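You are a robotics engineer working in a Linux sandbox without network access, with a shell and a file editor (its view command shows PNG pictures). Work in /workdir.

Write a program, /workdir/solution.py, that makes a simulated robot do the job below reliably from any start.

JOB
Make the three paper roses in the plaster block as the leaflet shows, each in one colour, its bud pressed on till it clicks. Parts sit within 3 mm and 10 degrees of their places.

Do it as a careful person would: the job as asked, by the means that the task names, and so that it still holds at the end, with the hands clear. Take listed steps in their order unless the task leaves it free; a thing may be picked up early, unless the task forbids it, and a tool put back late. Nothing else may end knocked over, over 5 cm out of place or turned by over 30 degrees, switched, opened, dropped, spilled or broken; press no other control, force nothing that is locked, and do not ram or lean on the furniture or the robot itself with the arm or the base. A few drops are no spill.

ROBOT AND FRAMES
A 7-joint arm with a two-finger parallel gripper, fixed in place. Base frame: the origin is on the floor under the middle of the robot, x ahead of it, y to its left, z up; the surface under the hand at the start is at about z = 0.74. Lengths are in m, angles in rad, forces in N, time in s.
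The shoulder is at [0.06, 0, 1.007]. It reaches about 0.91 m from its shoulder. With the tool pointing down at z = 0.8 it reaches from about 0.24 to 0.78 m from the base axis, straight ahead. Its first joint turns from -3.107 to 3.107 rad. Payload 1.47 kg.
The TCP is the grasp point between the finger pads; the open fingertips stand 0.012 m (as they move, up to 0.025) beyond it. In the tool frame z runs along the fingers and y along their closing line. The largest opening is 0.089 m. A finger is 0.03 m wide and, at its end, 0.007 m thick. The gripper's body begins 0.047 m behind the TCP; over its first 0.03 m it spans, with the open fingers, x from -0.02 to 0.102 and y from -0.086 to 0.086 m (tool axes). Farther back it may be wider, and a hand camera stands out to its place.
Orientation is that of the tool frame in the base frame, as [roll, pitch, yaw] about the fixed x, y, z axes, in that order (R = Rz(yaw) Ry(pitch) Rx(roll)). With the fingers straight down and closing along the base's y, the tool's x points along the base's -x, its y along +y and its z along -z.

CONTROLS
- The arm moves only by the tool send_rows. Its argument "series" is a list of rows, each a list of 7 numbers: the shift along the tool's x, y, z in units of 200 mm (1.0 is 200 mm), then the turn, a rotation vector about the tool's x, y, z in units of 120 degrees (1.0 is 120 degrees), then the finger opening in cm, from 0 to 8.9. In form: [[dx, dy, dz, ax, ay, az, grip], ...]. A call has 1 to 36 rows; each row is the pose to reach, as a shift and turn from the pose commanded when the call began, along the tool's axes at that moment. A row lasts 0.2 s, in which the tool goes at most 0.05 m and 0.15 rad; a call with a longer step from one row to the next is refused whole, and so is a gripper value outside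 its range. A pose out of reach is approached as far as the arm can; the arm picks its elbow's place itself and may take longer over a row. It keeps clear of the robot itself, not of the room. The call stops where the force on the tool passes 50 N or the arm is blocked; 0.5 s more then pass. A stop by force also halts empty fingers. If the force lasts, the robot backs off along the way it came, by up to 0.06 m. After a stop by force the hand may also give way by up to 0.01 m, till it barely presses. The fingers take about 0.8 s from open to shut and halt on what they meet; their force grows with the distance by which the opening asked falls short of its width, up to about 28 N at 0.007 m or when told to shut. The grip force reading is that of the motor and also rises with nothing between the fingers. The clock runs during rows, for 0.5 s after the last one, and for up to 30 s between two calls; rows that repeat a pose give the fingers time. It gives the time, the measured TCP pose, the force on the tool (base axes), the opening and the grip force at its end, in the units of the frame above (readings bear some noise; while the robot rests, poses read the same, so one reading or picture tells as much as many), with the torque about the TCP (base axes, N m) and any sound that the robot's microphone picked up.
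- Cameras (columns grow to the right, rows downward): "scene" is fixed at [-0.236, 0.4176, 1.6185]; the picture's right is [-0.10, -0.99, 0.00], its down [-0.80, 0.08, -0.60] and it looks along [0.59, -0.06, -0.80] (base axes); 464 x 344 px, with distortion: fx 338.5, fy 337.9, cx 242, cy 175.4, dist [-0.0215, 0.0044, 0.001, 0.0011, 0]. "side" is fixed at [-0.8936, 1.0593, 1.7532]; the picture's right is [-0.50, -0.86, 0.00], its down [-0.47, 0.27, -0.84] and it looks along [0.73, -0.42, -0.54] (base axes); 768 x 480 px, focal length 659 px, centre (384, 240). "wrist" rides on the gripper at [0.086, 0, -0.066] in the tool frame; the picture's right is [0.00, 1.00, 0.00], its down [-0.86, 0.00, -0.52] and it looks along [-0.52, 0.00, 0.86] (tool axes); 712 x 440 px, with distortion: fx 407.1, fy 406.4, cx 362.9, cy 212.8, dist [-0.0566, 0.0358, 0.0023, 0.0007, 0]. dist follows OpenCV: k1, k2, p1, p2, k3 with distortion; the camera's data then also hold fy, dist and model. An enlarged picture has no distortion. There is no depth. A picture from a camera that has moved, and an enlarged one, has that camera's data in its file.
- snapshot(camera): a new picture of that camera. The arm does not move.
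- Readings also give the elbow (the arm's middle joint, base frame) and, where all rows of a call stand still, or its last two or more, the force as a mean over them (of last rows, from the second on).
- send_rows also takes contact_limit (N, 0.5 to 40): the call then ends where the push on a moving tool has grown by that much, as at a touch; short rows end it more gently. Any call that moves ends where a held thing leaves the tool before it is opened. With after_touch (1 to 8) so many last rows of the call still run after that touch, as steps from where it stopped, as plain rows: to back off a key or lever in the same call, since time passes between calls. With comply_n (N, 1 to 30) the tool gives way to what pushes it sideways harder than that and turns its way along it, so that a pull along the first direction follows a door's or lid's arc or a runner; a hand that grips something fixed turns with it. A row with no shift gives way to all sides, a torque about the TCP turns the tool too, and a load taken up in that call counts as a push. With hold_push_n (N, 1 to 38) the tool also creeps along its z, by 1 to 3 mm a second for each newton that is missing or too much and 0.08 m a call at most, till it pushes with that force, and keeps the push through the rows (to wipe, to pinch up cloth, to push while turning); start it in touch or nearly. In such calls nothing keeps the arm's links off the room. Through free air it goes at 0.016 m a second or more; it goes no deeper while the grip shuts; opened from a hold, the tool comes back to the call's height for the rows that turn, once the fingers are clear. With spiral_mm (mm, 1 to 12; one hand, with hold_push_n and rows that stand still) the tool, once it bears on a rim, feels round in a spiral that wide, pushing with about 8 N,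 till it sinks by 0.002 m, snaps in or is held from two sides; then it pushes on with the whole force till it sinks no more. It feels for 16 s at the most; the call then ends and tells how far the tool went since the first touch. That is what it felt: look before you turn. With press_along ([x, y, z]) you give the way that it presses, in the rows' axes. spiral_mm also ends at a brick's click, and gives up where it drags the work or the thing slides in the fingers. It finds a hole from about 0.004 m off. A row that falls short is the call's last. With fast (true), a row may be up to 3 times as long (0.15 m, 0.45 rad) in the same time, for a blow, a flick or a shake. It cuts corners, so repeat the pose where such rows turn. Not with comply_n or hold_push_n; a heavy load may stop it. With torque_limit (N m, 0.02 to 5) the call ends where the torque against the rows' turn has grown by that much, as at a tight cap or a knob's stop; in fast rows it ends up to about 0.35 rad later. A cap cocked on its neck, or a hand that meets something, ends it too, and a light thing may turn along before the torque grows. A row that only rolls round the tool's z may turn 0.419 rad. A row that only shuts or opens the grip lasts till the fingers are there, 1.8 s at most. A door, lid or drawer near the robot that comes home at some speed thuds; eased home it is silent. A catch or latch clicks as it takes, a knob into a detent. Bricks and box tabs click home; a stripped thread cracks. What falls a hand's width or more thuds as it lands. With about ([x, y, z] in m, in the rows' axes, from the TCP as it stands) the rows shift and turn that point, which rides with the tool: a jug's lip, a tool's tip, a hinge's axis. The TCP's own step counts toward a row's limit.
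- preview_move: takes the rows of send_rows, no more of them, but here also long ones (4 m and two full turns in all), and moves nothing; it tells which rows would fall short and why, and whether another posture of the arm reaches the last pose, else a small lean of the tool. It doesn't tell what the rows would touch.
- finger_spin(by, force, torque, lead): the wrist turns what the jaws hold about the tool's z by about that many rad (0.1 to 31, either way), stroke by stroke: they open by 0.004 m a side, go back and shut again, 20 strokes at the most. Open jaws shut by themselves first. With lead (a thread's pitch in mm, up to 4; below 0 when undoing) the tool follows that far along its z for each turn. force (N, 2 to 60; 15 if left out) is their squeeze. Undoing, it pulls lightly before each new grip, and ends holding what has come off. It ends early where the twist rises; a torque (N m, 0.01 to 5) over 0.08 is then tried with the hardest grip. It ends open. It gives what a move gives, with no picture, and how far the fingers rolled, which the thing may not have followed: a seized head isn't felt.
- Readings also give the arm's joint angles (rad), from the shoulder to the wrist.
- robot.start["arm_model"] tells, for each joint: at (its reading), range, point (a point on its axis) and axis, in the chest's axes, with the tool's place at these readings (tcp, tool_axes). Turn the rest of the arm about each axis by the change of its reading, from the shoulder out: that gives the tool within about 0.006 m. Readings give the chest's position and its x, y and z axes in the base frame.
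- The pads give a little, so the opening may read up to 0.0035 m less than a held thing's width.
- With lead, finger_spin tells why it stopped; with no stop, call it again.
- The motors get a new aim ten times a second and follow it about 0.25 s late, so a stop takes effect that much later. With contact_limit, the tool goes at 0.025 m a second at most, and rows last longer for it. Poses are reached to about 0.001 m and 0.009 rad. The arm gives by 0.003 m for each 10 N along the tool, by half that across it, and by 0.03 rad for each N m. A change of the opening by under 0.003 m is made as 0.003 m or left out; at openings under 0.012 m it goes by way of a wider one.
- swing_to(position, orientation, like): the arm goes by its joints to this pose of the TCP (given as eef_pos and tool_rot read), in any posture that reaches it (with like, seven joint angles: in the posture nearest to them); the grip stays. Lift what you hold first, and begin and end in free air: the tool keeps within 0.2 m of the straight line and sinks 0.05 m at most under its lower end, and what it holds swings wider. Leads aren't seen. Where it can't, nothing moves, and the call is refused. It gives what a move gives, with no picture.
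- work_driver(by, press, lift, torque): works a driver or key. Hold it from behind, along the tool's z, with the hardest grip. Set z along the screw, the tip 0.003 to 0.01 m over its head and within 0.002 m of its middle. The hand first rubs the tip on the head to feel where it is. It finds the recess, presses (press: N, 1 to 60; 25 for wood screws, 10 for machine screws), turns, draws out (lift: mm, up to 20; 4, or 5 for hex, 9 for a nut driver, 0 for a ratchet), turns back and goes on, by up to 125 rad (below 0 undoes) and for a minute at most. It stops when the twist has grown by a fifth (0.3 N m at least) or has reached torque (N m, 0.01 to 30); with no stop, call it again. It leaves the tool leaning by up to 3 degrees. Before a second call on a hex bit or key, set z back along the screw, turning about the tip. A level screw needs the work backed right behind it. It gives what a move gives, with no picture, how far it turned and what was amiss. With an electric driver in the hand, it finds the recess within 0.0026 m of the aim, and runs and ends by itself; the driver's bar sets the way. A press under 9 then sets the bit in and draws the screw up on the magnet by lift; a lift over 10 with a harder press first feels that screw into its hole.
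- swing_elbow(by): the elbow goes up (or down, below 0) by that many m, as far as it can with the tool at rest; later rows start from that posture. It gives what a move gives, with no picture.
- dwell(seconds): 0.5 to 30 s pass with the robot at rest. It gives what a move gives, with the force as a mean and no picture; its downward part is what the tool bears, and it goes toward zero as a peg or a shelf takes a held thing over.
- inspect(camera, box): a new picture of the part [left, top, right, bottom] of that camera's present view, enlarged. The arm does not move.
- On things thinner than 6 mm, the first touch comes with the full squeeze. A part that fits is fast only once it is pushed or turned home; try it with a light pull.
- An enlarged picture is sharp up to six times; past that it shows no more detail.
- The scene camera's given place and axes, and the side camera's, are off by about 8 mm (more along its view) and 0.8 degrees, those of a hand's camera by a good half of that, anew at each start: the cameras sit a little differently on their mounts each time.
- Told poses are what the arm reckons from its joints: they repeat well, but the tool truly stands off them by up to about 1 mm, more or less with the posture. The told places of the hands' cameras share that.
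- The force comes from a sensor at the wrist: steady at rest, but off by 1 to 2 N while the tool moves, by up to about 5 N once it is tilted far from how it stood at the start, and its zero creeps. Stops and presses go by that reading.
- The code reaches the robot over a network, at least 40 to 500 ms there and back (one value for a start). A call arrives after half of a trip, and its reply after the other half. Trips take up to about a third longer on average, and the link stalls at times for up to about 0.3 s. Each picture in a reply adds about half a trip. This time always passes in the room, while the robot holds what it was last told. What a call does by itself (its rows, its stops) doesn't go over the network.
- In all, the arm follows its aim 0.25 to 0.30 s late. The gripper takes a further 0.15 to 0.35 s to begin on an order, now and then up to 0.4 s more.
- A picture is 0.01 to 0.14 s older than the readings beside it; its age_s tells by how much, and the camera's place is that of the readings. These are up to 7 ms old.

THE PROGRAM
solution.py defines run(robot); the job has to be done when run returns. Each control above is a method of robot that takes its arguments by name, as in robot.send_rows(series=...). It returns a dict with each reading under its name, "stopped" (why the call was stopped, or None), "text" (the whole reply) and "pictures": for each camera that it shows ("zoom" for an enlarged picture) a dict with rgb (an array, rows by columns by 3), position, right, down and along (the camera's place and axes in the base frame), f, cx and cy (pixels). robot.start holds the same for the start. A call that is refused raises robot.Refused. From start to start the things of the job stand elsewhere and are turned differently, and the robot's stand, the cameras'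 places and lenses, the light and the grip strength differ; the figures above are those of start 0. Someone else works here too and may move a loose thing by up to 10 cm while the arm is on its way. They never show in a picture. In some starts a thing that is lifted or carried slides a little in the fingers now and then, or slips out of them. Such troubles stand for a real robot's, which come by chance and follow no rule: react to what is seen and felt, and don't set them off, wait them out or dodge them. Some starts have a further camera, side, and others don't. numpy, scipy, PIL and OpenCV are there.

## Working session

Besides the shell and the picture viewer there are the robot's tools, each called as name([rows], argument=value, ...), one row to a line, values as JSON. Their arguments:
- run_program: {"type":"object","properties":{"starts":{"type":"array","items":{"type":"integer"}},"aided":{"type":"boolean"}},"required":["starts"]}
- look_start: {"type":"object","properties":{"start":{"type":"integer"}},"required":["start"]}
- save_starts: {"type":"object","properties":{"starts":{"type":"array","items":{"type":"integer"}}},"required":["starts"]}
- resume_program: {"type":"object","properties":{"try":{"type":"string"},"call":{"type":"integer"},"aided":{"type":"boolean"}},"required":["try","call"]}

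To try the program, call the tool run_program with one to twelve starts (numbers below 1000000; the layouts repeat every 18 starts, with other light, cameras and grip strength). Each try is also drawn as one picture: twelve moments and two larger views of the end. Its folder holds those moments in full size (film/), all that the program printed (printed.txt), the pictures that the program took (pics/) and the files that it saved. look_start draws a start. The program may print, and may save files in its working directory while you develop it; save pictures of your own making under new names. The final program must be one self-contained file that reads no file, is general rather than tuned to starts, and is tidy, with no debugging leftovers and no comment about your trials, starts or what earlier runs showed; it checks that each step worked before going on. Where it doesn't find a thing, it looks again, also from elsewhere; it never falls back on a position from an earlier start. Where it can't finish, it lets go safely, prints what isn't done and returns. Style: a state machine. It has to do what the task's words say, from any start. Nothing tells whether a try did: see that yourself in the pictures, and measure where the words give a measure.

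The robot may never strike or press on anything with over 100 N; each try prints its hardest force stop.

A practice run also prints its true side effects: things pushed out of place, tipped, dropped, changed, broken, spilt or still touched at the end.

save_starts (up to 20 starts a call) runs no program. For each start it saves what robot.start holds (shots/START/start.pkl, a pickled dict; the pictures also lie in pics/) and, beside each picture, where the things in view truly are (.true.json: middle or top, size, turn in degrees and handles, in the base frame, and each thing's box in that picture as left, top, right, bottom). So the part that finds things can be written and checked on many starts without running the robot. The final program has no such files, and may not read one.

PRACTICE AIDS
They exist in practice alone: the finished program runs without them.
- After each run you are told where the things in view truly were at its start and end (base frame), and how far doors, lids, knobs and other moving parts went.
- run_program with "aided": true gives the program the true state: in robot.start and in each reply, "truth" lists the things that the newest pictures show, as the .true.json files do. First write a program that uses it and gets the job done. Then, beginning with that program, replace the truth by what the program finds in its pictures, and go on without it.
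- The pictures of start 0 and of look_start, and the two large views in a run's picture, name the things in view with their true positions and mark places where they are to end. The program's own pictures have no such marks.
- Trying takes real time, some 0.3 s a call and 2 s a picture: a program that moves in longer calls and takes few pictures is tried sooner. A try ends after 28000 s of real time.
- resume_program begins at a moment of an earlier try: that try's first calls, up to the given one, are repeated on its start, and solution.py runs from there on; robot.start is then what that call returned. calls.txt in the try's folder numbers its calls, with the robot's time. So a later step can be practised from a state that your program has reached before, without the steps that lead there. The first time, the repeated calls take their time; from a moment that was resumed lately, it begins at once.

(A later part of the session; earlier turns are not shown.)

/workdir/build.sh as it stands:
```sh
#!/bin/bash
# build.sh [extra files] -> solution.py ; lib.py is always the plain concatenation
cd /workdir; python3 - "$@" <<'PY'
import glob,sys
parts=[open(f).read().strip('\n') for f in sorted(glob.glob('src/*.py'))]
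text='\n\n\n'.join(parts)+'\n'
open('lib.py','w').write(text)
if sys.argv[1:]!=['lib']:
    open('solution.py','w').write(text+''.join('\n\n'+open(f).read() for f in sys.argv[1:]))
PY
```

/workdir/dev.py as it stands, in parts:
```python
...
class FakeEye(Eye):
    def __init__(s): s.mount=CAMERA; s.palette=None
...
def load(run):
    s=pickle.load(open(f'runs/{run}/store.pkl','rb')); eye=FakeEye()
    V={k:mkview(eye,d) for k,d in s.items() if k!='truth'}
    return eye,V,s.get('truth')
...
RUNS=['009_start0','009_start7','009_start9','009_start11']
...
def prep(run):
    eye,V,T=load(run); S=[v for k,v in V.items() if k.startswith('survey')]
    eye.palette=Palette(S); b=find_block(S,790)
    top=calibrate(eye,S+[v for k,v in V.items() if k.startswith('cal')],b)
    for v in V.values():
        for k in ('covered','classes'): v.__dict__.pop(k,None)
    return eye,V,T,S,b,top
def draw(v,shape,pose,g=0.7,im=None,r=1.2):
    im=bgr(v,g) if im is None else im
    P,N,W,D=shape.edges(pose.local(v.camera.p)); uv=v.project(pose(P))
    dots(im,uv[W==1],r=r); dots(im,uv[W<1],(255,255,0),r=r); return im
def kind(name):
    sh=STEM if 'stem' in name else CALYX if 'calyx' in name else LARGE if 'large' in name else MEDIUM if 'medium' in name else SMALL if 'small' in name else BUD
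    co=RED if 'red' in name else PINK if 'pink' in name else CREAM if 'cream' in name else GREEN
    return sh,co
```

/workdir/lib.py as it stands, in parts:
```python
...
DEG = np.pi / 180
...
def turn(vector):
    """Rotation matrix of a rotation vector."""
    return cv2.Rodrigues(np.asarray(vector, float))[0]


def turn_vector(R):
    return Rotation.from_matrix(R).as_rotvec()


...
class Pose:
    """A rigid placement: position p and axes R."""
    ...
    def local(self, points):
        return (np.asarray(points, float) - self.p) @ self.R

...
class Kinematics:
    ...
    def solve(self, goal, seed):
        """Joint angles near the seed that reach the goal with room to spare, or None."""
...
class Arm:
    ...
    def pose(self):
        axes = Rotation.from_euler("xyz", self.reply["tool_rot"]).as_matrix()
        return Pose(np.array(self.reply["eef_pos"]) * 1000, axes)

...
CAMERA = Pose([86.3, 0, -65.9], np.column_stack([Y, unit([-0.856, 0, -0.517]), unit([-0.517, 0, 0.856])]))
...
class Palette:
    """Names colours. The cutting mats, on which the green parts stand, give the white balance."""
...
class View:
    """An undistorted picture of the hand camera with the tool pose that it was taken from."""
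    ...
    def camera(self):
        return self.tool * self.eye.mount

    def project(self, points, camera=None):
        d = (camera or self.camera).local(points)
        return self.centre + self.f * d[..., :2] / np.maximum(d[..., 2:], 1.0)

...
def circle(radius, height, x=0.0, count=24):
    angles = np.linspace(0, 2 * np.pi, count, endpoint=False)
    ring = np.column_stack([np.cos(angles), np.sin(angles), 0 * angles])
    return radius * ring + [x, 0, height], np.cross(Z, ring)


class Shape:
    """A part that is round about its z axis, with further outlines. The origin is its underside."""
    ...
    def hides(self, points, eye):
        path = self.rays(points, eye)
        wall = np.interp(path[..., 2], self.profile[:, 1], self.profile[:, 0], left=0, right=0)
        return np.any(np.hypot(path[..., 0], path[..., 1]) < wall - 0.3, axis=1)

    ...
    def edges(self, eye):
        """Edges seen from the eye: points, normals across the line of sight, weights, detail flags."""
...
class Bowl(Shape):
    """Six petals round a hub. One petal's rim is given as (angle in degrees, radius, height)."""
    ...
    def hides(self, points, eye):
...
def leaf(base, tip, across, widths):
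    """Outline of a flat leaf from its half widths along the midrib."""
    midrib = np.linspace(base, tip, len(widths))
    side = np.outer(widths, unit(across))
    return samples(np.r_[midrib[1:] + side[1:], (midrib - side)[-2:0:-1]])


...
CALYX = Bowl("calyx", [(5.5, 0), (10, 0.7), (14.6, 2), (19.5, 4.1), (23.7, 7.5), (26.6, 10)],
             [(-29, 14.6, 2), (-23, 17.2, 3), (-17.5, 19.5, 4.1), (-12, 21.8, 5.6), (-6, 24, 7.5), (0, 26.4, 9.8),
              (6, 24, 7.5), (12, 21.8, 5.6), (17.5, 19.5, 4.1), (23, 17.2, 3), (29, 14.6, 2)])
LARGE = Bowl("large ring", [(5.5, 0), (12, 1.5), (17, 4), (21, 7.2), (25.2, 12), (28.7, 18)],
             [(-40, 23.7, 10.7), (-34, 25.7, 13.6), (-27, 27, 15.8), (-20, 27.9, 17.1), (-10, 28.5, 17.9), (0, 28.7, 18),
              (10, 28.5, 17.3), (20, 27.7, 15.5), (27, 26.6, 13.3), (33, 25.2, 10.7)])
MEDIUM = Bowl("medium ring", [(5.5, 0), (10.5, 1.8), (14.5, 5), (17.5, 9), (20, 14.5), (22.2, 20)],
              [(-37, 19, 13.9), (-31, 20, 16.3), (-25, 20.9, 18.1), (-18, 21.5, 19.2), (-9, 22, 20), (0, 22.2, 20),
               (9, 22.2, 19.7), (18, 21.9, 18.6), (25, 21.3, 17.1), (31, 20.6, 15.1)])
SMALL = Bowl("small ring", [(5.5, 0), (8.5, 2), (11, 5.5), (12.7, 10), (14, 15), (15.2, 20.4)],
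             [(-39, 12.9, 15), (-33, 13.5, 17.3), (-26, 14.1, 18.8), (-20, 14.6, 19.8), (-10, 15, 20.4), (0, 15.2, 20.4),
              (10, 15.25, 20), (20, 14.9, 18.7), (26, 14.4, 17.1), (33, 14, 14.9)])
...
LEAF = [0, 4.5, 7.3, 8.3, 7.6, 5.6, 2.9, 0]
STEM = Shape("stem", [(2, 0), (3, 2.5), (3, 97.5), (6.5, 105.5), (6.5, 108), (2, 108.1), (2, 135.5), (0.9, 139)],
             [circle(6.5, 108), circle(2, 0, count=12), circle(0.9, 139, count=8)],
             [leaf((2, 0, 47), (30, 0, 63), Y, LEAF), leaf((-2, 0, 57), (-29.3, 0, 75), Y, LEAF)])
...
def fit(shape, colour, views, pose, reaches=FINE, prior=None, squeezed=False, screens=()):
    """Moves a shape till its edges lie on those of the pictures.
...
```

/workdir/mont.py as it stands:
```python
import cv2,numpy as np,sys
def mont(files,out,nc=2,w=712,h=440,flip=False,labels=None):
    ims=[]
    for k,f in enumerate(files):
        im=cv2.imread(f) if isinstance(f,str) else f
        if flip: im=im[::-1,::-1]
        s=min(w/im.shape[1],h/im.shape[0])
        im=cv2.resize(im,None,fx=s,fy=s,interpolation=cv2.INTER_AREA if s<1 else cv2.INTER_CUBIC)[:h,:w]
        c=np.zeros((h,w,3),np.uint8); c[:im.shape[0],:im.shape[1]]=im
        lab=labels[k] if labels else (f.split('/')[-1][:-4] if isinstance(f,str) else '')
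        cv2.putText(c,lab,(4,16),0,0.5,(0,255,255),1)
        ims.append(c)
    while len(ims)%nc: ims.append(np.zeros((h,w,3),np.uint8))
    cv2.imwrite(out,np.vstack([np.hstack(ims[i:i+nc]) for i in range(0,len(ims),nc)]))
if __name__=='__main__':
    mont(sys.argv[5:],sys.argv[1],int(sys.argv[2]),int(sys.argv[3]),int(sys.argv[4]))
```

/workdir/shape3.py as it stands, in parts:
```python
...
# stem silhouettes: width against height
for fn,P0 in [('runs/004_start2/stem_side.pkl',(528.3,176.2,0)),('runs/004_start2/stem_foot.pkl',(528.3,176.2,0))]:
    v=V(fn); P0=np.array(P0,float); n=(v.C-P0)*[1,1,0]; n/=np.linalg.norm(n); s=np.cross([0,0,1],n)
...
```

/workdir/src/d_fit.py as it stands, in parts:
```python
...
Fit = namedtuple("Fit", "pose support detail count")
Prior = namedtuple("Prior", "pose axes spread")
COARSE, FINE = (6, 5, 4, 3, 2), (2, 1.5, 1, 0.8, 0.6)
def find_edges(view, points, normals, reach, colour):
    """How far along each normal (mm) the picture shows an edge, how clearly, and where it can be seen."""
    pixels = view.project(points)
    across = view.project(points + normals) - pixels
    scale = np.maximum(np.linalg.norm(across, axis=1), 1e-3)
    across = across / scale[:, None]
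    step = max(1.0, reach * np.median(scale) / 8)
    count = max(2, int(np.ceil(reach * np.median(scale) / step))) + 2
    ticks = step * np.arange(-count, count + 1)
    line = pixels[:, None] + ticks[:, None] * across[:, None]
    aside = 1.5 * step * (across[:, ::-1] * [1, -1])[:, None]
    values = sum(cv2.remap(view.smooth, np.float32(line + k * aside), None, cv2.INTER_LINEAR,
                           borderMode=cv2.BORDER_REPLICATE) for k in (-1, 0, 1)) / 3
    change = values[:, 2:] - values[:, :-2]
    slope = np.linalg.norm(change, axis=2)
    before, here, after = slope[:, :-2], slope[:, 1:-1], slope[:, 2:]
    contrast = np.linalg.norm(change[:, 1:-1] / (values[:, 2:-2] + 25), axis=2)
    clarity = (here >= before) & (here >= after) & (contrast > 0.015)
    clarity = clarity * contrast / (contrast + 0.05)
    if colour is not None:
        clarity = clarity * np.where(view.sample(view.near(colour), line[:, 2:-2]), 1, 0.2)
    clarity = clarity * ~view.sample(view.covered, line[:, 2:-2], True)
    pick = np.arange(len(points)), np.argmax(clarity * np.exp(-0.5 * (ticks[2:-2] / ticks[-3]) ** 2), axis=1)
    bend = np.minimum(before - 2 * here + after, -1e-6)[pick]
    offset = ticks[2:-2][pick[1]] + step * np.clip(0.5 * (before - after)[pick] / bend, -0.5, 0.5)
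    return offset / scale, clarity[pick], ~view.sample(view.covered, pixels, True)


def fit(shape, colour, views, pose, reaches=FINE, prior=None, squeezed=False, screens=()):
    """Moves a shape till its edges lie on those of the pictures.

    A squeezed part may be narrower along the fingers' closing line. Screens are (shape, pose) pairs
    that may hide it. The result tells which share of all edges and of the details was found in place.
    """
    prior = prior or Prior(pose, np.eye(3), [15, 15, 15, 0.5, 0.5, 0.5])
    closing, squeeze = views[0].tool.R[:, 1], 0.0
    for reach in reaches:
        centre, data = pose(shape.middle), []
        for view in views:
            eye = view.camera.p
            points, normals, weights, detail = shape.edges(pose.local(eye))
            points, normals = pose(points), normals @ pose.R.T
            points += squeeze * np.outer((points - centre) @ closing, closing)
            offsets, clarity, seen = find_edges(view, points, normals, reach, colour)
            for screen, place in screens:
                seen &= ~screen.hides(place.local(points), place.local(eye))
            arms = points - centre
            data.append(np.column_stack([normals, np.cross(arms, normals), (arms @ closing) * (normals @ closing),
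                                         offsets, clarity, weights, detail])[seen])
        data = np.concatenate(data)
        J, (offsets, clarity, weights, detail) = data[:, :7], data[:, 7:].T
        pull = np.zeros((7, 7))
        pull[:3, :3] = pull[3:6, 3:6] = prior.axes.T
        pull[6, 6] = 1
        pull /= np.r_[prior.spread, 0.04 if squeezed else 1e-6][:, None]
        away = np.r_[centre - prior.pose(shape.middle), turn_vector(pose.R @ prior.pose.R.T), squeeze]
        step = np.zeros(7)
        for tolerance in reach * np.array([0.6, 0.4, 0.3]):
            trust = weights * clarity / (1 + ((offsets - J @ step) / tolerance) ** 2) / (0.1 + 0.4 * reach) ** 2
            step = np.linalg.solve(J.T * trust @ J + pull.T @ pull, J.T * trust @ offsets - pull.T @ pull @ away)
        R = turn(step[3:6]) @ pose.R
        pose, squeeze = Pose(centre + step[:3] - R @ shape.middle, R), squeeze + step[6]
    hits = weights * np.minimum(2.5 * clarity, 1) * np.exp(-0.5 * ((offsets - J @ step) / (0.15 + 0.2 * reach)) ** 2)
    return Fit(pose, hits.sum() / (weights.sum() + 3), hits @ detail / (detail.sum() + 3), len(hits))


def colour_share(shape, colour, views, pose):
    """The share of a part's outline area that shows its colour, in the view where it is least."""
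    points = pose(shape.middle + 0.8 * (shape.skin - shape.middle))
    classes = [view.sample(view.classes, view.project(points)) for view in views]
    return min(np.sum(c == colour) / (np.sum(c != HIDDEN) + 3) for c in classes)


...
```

View /workdir/v/a.png

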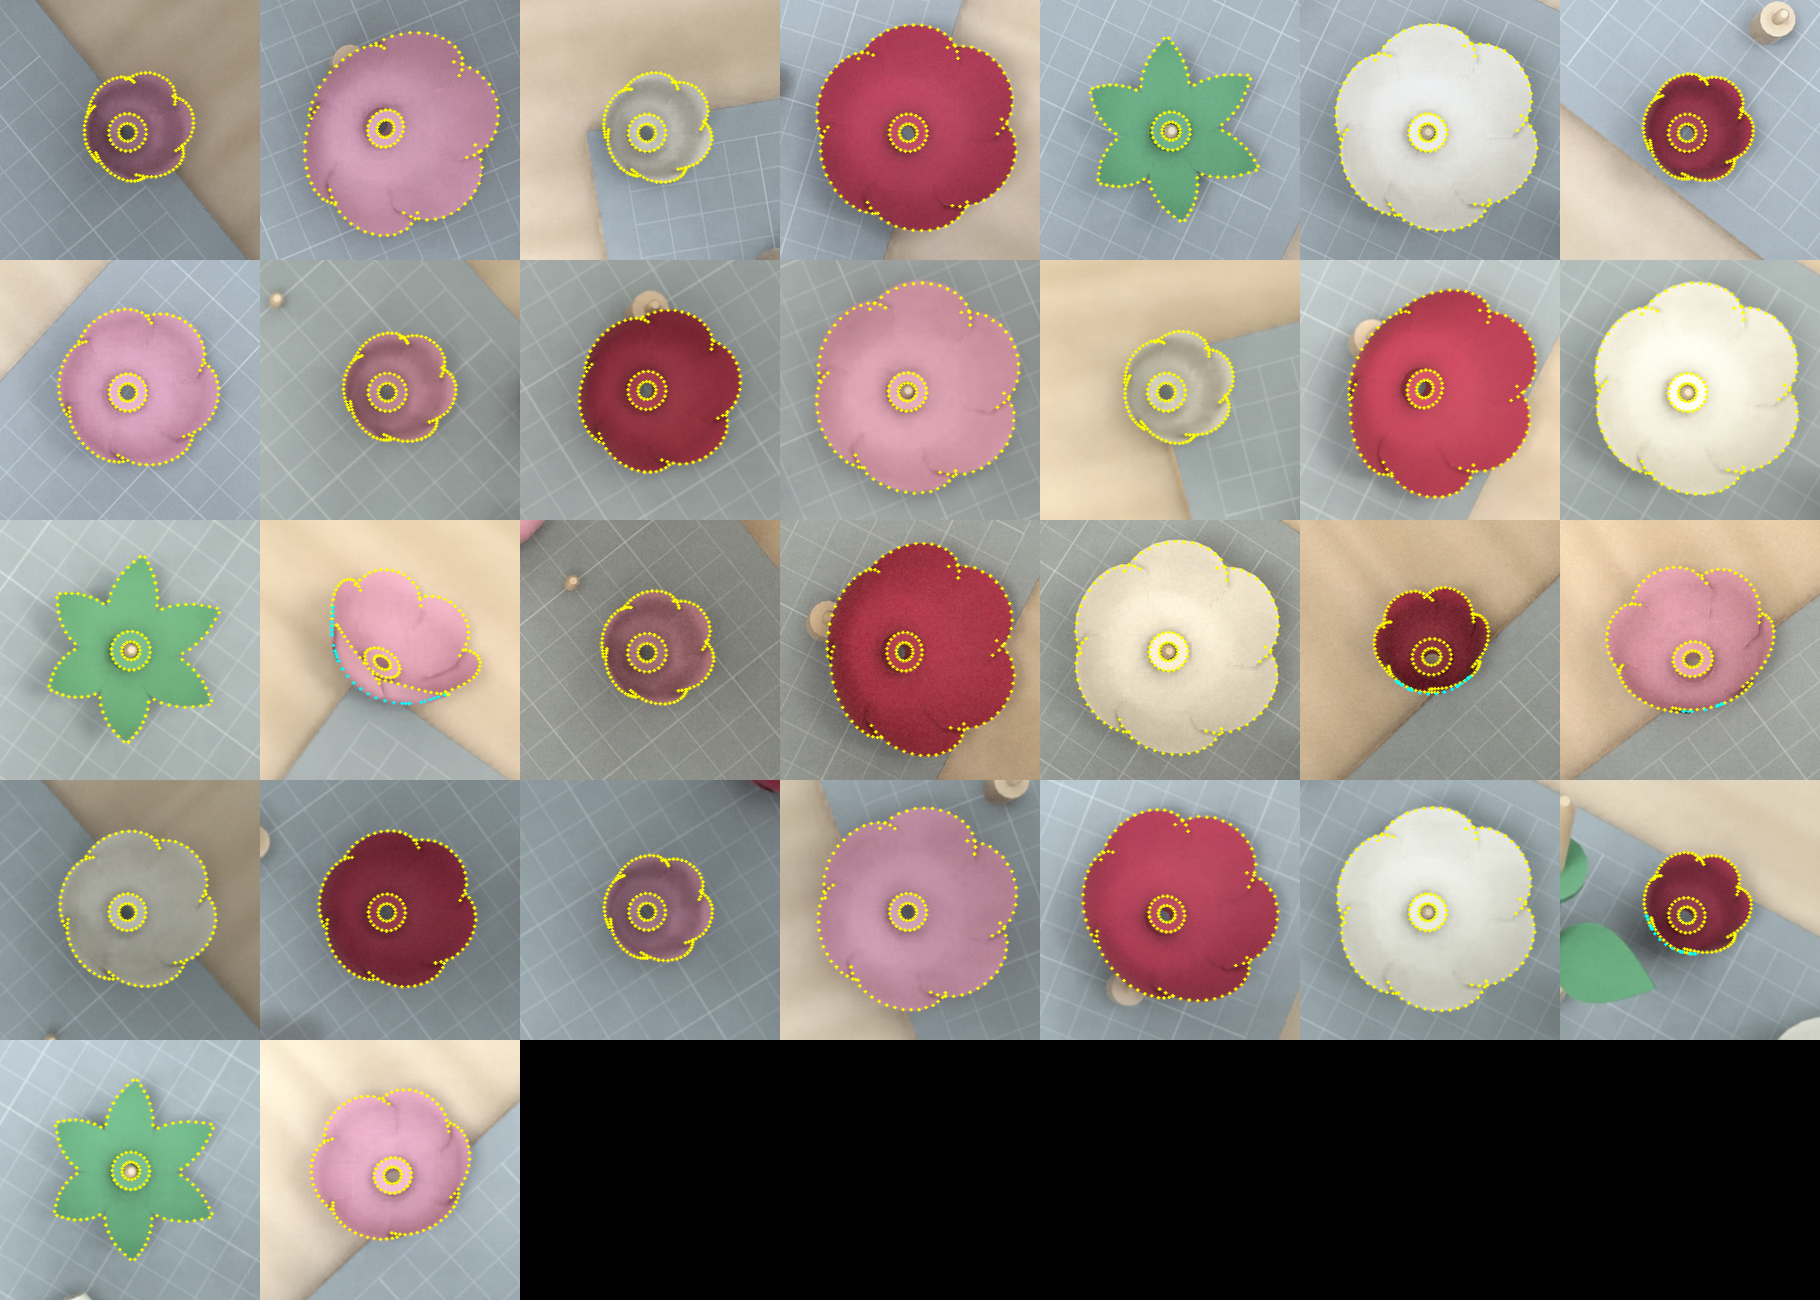

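```bash
cd /workdir && cat > t_fit2.py <<'EOF'
from dev import *
F=pickle.load(open('fits.pkl','rb'))
for r in RUNS:
    eye,V,T,S,b,top=prep(r)
    for rr,k,p,R in F:
        if rr!=r: continue
        vs=[V[k],V[k[:-1]+'b']]; t=vs[0].truth; sh,co=kind(t['name']); c=np.array(t['centre'])*1000
        fs=[fit(sh,co,[v],Pose(p,R),(2,1,1,.6,.6,.6)) for v in vs]
        print(r[9:],k,t['name'][:12],'r %d'%np.hypot(c[0]-60,c[1]),['%.2f'%f.support for f in fs],fs[0].pose(sh.middle)-c,fs[1].pose(sh.middle)-c,(fs[1].pose.p-fs[0].pose.p)@vs[0].camera.R)
EOF
python3 t_fit2.py
```

```text
0 part0a pink small p r 580 ['0.89', '0.89'] [-1.55 -0.66 -0.05] [-1.64 -0.86  0.24] [ 0.05  0.13 -0.29]
0 part4a pink large p r 602 ['0.92', '0.91'] [-0.85 -0.08  1.2 ] [-0.81 -0.35  0.9 ] [0.25 0.08 0.3 ]
0 part6a cream small  r 637 ['0.89', '0.91'] [-1.09 -1.03  0.25] [-0.87 -1.36  0.29] [ 0.25  0.05 -0.04]
0 part7a red large pe r 545 ['0.93', '0.92'] [-0.6  -0.54  0.15] [-0.8  -0.46 -0.03] [-0.23  0.01  0.18]
0 part9a green calyx r 473 ['0.91', '0.91'] [ 0.18 -1.24 -1.12] [-0.42 -1.14 -0.8 ] [-0.62  0.12 -0.32]
0 part10a cream large  r 683 ['0.91', '0.92'] [ 0.4  -0.88  0.87] [ 0.63 -1.14  0.74] [0.27 0.19 0.13]
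0 part13a red small pe r 485 ['0.89', '0.91'] [ 0.48 -0.93 -0.58] [ 0.41 -0.75 -0.83] [-0.21 -0.18  0.25]
0 part14a pink medium  r 591 ['0.95', '0.95'] [-0.26 -0.82  0.26] [ 0.04 -1.03  0.22] [0.25 0.22 0.04]
7 part0a pink small p r 591 ['0.91', '0.90'] [-0.63  1.51 -0.56] [-0.61  1.07 -0.16] [ 0.31  0.06 -0.4 ]
7 part2a red medium p r 544 ['0.94', '0.93'] [-0.77  1.27 -2.02] [-0.83  0.9  -1.49] [ 0.26  0.2  -0.53]
7 part4a pink large p r 525 ['0.91', '0.90'] [0.22 1.43 0.91] [-0.23  0.47  0.64] [0.65 0.86 0.27]
7 part6a cream small  r 643 ['0.81', '0.87'] [-1.76  1.66 -0.45] [-1.48  1.11  0.07] [ 0.47  0.11 -0.52]
7 part8a red large pe r 539 ['0.91', '0.92'] [-0.79  0.3  -1.18] [-0.28  0.05 -0.95] [ 0.57  0.08 -0.23]
7 part9a cream large  r 682 ['0.91', '0.90'] [-1.67  0.61  0.5 ] [-1.05  0.41  0.45] [0.63 0.07 0.06]
7 part12a green calyx r 603 ['0.90', '0.91'] [-0.89 -0.07 -1.98] [-1.14 -0.3  -2.02] [-0.25  0.36  0.04]
7 part13a pink medium  r 812 ['0.87', '0.90'] [-1.84 -0.7  -1.29] [-2.13 -0.63 -0.17] [-0.32 -0.25 -1.11]
9 part1a pink small p r 502 ['0.91', '0.91'] [-0.78  0.15  0.66] [-0.69  0.1   0.45] [-0.18 -0.09  0.22]
9 part8a red large pe r 465 ['0.94', '0.92'] [-1.35 -0.12  0.65] [-0.99 -0.47  0.56] [ 0.47 -0.14  0.09]
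9 part9a cream large  r 602 ['0.91', '0.92'] [0.24 0.08 1.41] [-0.15 -0.89  0.9 ] [0.55 0.9  0.52]
9 part13a red small pe r 657 ['0.83', '0.82'] [-0.48 -0.64 -0.35] [-0.42 -0.78 -1.32] [-0.05  0.11  1.  ]
9 part14a pink medium  r 595 ['0.93', '0.88'] [-0.47 -1.09  0.23] [-0.51 -1.08  0.04] [-0.05  0.06  0.17]
11 part0a cream medium r 663 ['0.92', '0.92'] [-0.58 -0.96  0.14] [-0.4  -2.09  0.17] [ 1.11 -0.12 -0.03]
11 part1a red medium p r 551 ['0.95', '0.93'] [-0.58 -1.27 -1.88] [-0.47 -0.71 -1.53] [-0.59 -0.15 -0.35]
11 part3a pink small p r 496 ['0.88', '0.88'] [ 0.08 -1.12 -0.53] [ 0.28 -1.17 -0.47] [-0.05 -0.14 -0.07]
11 part5a pink large p r 491 ['0.90', '0.88'] [-0.18 -1.04  0.14] [ 0.15 -1.4  -0.17] [ 0.48 -0.15  0.31]
11 part8a red large pe r 567 ['0.92', '0.91'] [ 0.12 -1.25 -0.71] [ 0.7  -1.03 -0.58] [ 0.4  -0.4  -0.14]
11 part9a cream large  r 668 ['0.89', '0.90'] [ 1.19 -0.52  0.69] [ 1.46 -0.75  0.24] [0.3  0.14 0.45]
11 part11a red small pe r 730 ['0.85', '0.85'] [ 1.6  -0.6  -2.49] [ 1.57 -0.68 -2.53] [-0.15 -0.    0.04]
11 part12a green calyx r 585 ['0.90', '0.90'] [ 1.49 -0.67 -2.36] [ 0.91 -0.16 -2.12] [-0.74 -0.24 -0.24]
11 part14a pink medium  r 620 ['0.93', '0.87'] [ 0.37 -0.35 -0.44] [ 1.47 -0.1  -1.4 ] [ 1.04 -0.22  0.97]
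```

```bash
cd /workdir && python3 - <<'EOF'
s=open('src/d_fit.py').read()
a=s.index('def fit('); b=s.index('def colour_share')
s=s[:a]+'''def fit(shape, colour, views, pose, reaches=FINE, prior=None, squeezed=False, screens=()):
    """Moves a shape till its edges lie on those of the pictures.

    Each view's camera may be a little off its told place. A squeezed part may be narrower along the
    fingers' closing line. Screens are (shape, pose) pairs that may hide the part. The result tells
    which share of all edges and of the details was found in place.
    """
    prior = prior or Prior(pose, np.eye(3), [15, 15, 15, 0.5, 0.5, 0.5])
    closing, extras = views[0].tool.R[:, 1], np.zeros(1 + 3 * len(views))
    pull = np.eye(6 + len(extras))
    pull[:3, :3] = pull[3:6, 3:6] = prior.axes.T
    pull /= np.r_[prior.spread, 0.04 if squeezed else 1e-6, [0.3 if len(views) > 1 else 1e-6] * 3 * len(views)][:, None]
    for reach in reaches:
        centre, data = pose(shape.middle), []
        for k, view in enumerate(views):
            eye = view.camera.p
            points, normals, weights, detail = shape.edges(pose.local(eye))
            points, normals = pose(points), normals @ pose.R.T
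            arms = points - centre
            points += extras[0] * np.outer(arms @ closing, closing) + extras[1 + 3 * k:4 + 3 * k]
            offsets, clarity, seen = find_edges(view, points, normals, reach, colour)
            for screen, place in screens:
                seen &= ~screen.hides(place.local(points), place.local(eye))
            data.append(np.column_stack([offsets, clarity, weights, detail, normals, np.cross(arms, normals),
                                         (arms @ closing) * (normals @ closing),
                                         np.kron(np.eye(len(views))[k], normals)])[seen])
        data = np.concatenate(data)
        (offsets, clarity, weights, detail), J = data[:, :4].T, data[:, 4:]
        away = np.r_[centre - prior.pose(shape.middle), turn_vector(pose.R @ prior.pose.R.T), extras]
        step = 0 * away
        for tolerance in reach * np.array([0.6, 0.4, 0.3]):
            trust = weights * clarity / (1 + ((offsets - J @ step) / tolerance) ** 2) / (0.1 + 0.4 * reach) ** 2
            step = np.linalg.solve(J.T * trust @ J + pull.T @ pull, J.T * trust @ offsets - pull.T @ pull @ away)
        R = turn(step[3:6]) @ pose.R
        pose, extras = Pose(centre + step[:3] - R @ shape.middle, R), extras + step[6:]
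    hits = weights * np.minimum(2.5 * clarity, 1) * np.exp(-0.5 * ((offsets - J @ step) / (0.15 + 0.2 * reach)) ** 2)
    return Fit(pose, hits.sum() / (weights.sum() + 3), hits @ detail / (detail.sum() + 3), len(hits))


'''+s[b:]
s=s.replace('''    pixels = view.project(points)
    across''','''    if not len(points):
        return np.zeros(0), np.zeros(0), np.zeros(0, bool)
    pixels = view.project(points)
    across''')
open('src/d_fit.py','w').write(s)
EOF
cat >> dev.py <<'EOF'
def old_eye():
    eye=FakeEye(); eye.mount=Pose(CAMERA.p+[-2.173,5.558,4.809],turn(np.array([-2.784,-1.352,4.795])*1e-3)@CAMERA.R)
    eye.palette=Palette([old_view(eye,'004_start2/calyx_top'),old_view(eye,'004_start2/calyx_side')]); return eye
def old_view(eye,n,opening=88):
    d=pickle.load(open(f'runs/{n}.pkl','rb')); return View(eye,d['pic'],d['p']*1000,opening)
def refit(build,x,sig,items,reaches,pose_sig=[.5,.5,.5,.01,.01,.05]):
    """items: [view,pose,colour(,sig)] ; joint GN on shape params and per-view poses"""
    x0=np.array(x,float); x=x0.copy(); P0=[it[1] for it in items]; n=len(x)
    for reach in reaches:
        sh=build(x); shs=[build(x+1e-5*e) for e in np.eye(n)]
        H=np.diag(1/np.array(sig,float)**2); g=-H@(x-x0); back=[]
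        for it,p0 in zip(items,P0):
            v,pose,co=it[:3]; e=pose.local(v.camera.p); P,N,W,D=sh.edges(e); W=W*0+1
            off,cl,seen=find_edges(v,pose(P),N@pose.R.T,reach,co)
            Js=np.zeros((len(P),n))
            for i,s2 in enumerate(shs):
                P2=s2.edges(e)[0]
                if len(P2)==len(P): Js[:,i]=np.clip(((P2-P)*N).sum(1)/1e-5,-30,30)
            Nw=N@pose.R.T; Jp=np.c_[Nw,np.cross(pose(P)-pose.p,Nw)]
            w=W*cl*seen/(1+(off/(0.4*reach))**2)/(0.1+.4*reach)**2
            A=np.diag(1/np.array(it[3] if len(it)>3 else pose_sig)**2); away=np.r_[pose.p-p0.p,turn_vector(pose.R@p0.R.T)]
            Hpp=Jp.T*w@Jp+A; gp=Jp.T*w@off-A@away; Hsp=Js.T*w@Jp; K=np.linalg.inv(Hpp)
            H=H+Js.T*w@Js-Hsp@K@Hsp.T; g=g+Js.T*w@off-Hsp@K@gp; back.append((K,gp,Hsp))
        dx=np.linalg.solve(H,g); x=x+dx
        for it,(K,gp,Hsp) in zip(items,back):
            d=K@(gp-Hsp.T@dx); it[1]=Pose(it[1].p+d[:3],turn(d[3:])@it[1].R)
    return x
EOF
cat > t_stem.py <<'EOF'
from dev import *
items=[]
for r in RUNS:
    eye,V,T,S,b,top=prep(r)
    for k,v in V.items():
        if k.startswith('part') and 'stem' in v.truth['name']:
            c=np.array(v.truth['centre'])*1000; items.append([v,Pose([*c[:2],746],turn(Z*v.truth['yaw']*DEG)),None,[2,2,1,.01,.01,.01]])
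def build(x):
    W=np.r_[x[10:17],0]
    return Shape("stem",STEM.profile,[circle(6.5,108),circle(0.9,139,count=8)],[leaf((x[0],0,x[1]),(x[2],x[17],x[3]),(0,np.cos(x[4]),np.sin(x[4])),W),leaf((x[5],0,x[6]),(x[7],x[18],x[8]),(0,np.cos(x[9]),np.sin(x[9])),W)])
x=[2,47,30,63,0,-2,57,-29.3,75,0,*LEAF[:7],0,0]
x=refit(build,x,[.3,3,2,3,.5,.3,3,2,3,.5,.01,2,2,2,2,2,2,2,2],items,[5,4,4,3,3,2,2,2,1.5,1.5,1,1,1,.7,.7,.7])
print(repr(x))
ims=[]
for v,pose,*_ in items[:12]:
    im=draw(v,build(x),pose); u=v.project(pose(Z*80)).astype(int); ims.append(im[max(0,u[1]-130):u[1]+130,max(0,u[0]-150):u[0]+150]); print(pose.p-np.r_[np.array(v.truth['centre'][:2])*1000,746],pose.tilt/DEG)
mont(ims,'v/a.png',4,450,390)
EOF
python3 t_stem.py
```

```text
array([  1.79,  40.34,  29.51,  63.36,   0.4 ,  -2.35,  58.39, -29.9 ,  71.93,  -0.48,   0.  ,   5.83,   8.77,   9.48,   8.82,   6.72,   3.62,  -0.77,   0.77])
[-1.07 -1.25 -0.09] 0.4850022784461407
[-1.3   0.03 -0.09] 0.240456398334481
[ 0.89 -1.12  0.05] 0.25727942589418323
[-0.25 -0.7  -0.03] 0.24385159511132376
[ 1.45 -0.93  0.16] 0.35255195204053014
[ 0.32 -0.96  0.38] 0.11903529151745929
[-0.56  0.58 -0.43] 0.2183227160710335
[-1.31  1.15 -0.31] 0.20182651731036957
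[-1.08  0.06  0.07] 0.5133265482957358
[-1.75  0.39 -0.24] 0.2535764995101331
[-1.22  0.54 -0.19] 0.37602297370355203
[-1.36 -0.07 -0.19] 0.10952246456269495
```

View /workdir/v/a.png

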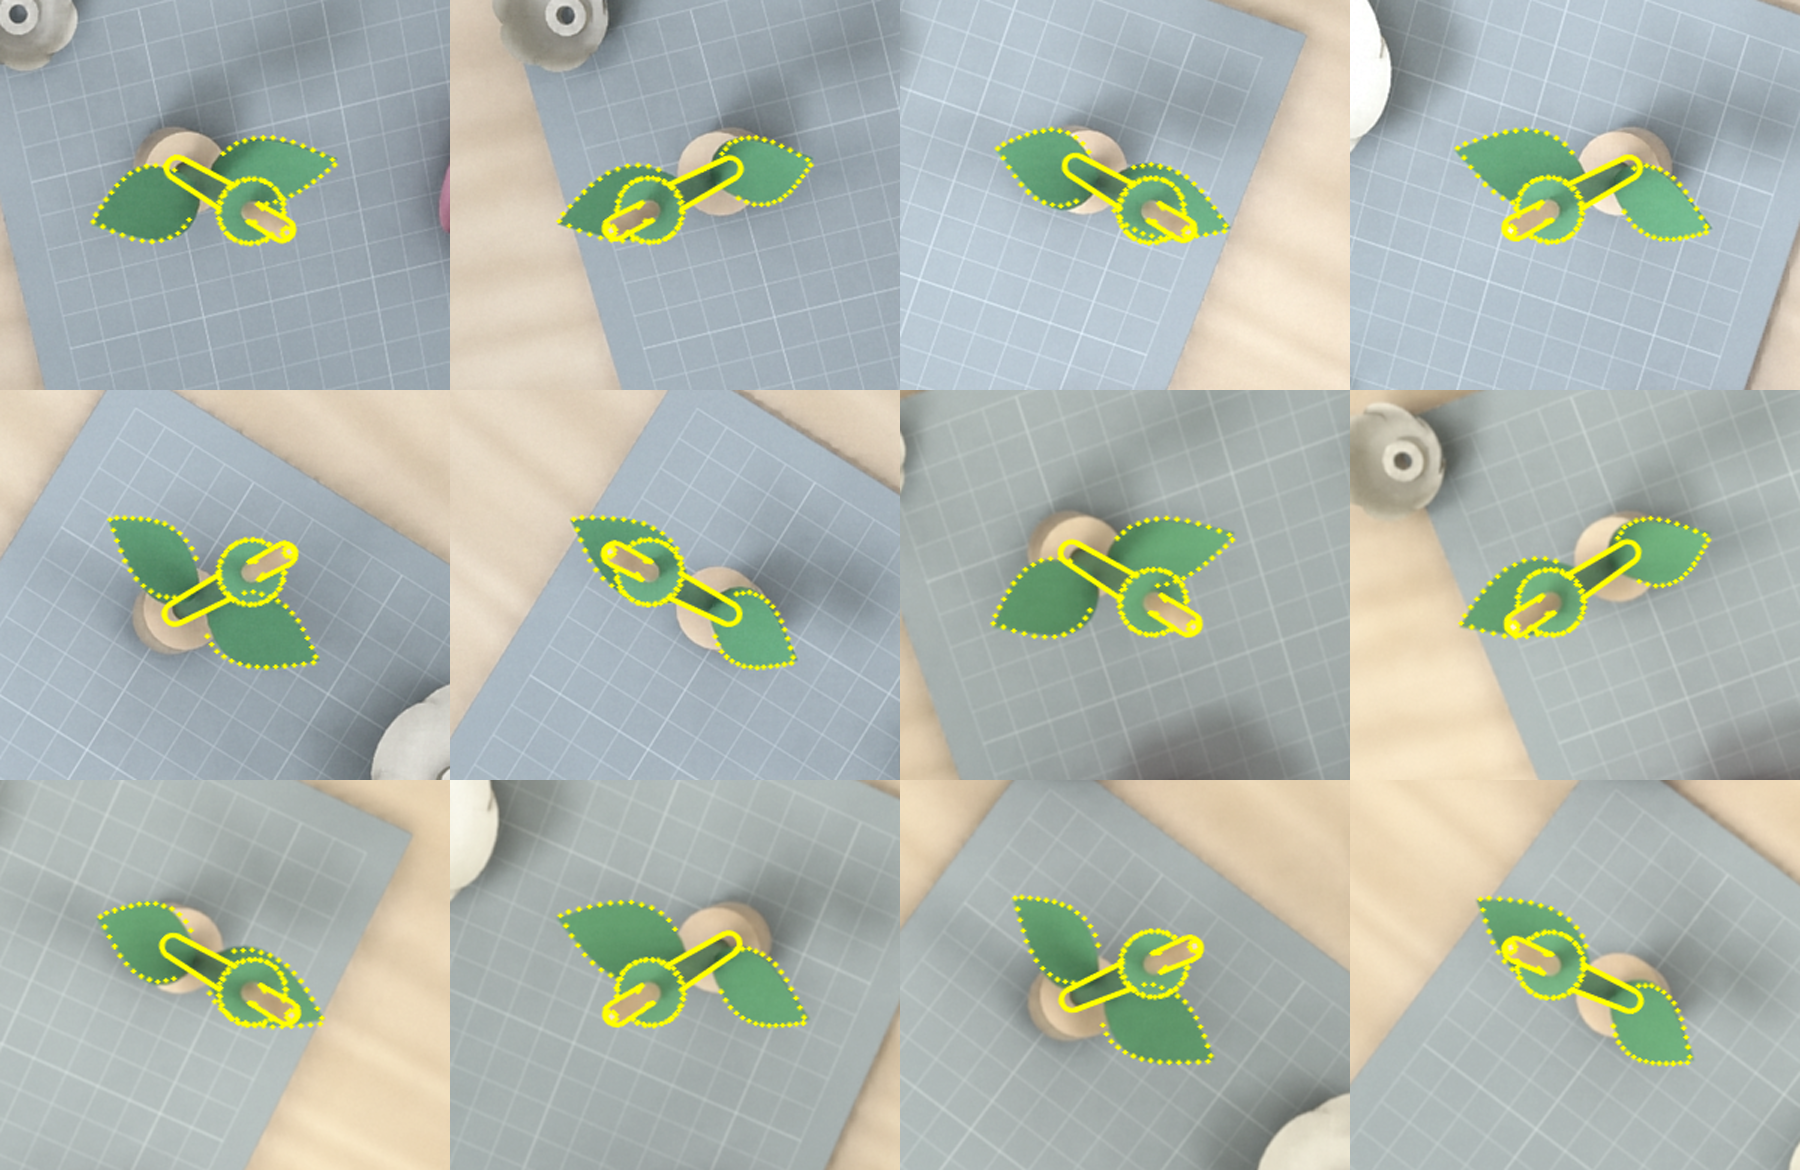

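```bash
cd /workdir && cat > t_stem.py <<'EOF'
from dev import *
items=[]
for r in RUNS:
    eye,V,T,S,b,top=prep(r)
    for k,v in V.items():
        if k.startswith('part') and 'stem' in v.truth['name']:
            c=np.array(v.truth['centre'])*1000; items.append([v,Pose([*c[:2],746],turn(Z*v.truth['yaw']*DEG)),None,[2,2,1,.01,.01,.01]])
import json
T=[t for c in ('scene','side','wrist') if os.path.exists(f'shots/2/pics/000_{c}.true.json') for t in json.load(open(f'shots/2/pics/000_{c}.true.json'))['things']]
eye=old_eye(); v=old_view(eye,'004_start2/stem_side'); t=min([t for t in T if 'stem' in t['name']],key=lambda t:np.linalg.norm(v.project(np.array(t['centre'])*1000)-v.size/2))
for _ in range(4): items.insert(0,[v,Pose([t['centre'][0]*1000,t['centre'][1]*1000,746],turn(Z*t['yaw']*DEG)),None,[2,2,1,.01,.01,.01]])
F=np.array([-1,-1,1])
def build(x):
    W=np.r_[0,x[8:14],0]; b=np.array([x[0],0,x[1]]); t=np.array([x[2],x[3],x[4]]); a=np.array([x[5],1,x[6]])
    return Shape("stem",STEM.profile,[circle(6.5,108),circle(0.9,139,count=8)],[leaf(b,t,a,W),leaf(b*F+Z*x[7],t*F+Z*x[7],a*F,W)])
x=[2,45,29.7,-.7,62,-.2,.4,12,5.8,8.7,9.4,8.8,6.7,3.6]
x=refit(build,x,[1,3,2,1,3,.5,.5,3,2,2,2,2,2,2],items,[4,3,3,2,2,2,1.5,1.5,1,1,1,.7,.7,.7])
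print(repr(x))
ims=[]
for v,pose,*_ in items[3:7]:
    im=draw(v,build(x),pose); u=v.project(pose(Z*80)).astype(int); ims.append(im[max(0,u[1]-190):u[1]+190,max(0,u[0]-190):u[0]+190])
# bowls
for sh,L in ((LARGE,[('cl_side',(535,266,758),-95),('pl_side',(402,-405,746),-175)]),(MEDIUM,[('cm_side',(297,-267,746),-8)]),(SMALL,[('rs_side',(312,397,746),-34),('cs_side',(400,-325,746),-162)]),(CALYX,[('calyx_side',(440,274,758),-95)])):
    its=[]
    for n,p,y in L:
        v=old_view(eye,'004_start2/'+n); f=fit(sh,None,[v],Pose(p,turn(Z*(y+3)*DEG)),(2,2,1.5,1,1,.6,.4)); print(n,f.pose.p-p,f.support); its.append([v,f.pose,None,[.1,.1,.1,.003,.003,.01]])
    rim=np.c_[sh.rim[0]/DEG,np.interp(sh.rim[0],sh.rim[0],[0]*len(sh.rim[0])),sh.rim[1]]
    def b2(x):
        s=Bowl.__new__(Bowl); s.rim=sh.rim; P=sh.profile.copy(); P[1:-1,0]=x; Shape.__init__(s,sh.name,P,[(sh.points,sh.tangents)]); return s
    x=refit(b2,sh.profile[1:-1,0],[1,1,1,.7],its,[2,2,1.5,1.5,1,1,.7,.5]); print(sh.name,x,sh.profile[1:-1,0])
    for v,pose,*_ in its: ims.append(draw(v,b2(x),pose,r=2))
mont(ims,'v/a.png',4,480,330)
EOF
python3 t_stem.py
```

```text
array([ 0.47, 45.78, 29.86,  0.08, 63.93, -0.23,  0.39, 10.  ,  5.16,  8.42,  9.7 ,  8.93,  6.71,  3.56])
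cl_side [-0.04  0.56  0.41] 0.8393693010292631
pl_side [0.52 0.85 0.45] 0.8802926419665698
large ring [12.01 17.61 21.27 25.48] [12.  17.  21.  25.2]
cm_side [ 0.65 -0.05  0.25] 0.9113213311356619
medium ring [10.34 14.86 17.8  19.83] [10.5 14.5 17.5 20. ]
rs_side [0.14 0.28 0.01] 0.8907138578411081
cs_side [0.28 0.73 0.31] 0.8933778880059092
small ring [ 7.63 10.87 12.78 13.86] [ 8.5 11.  12.7 14. ]
calyx_side [ 1.72  0.46 -0.29] 0.8058958604025522
calyx [10.  14.6 19.5 23.7] [10.  14.6 19.5 23.7]
```

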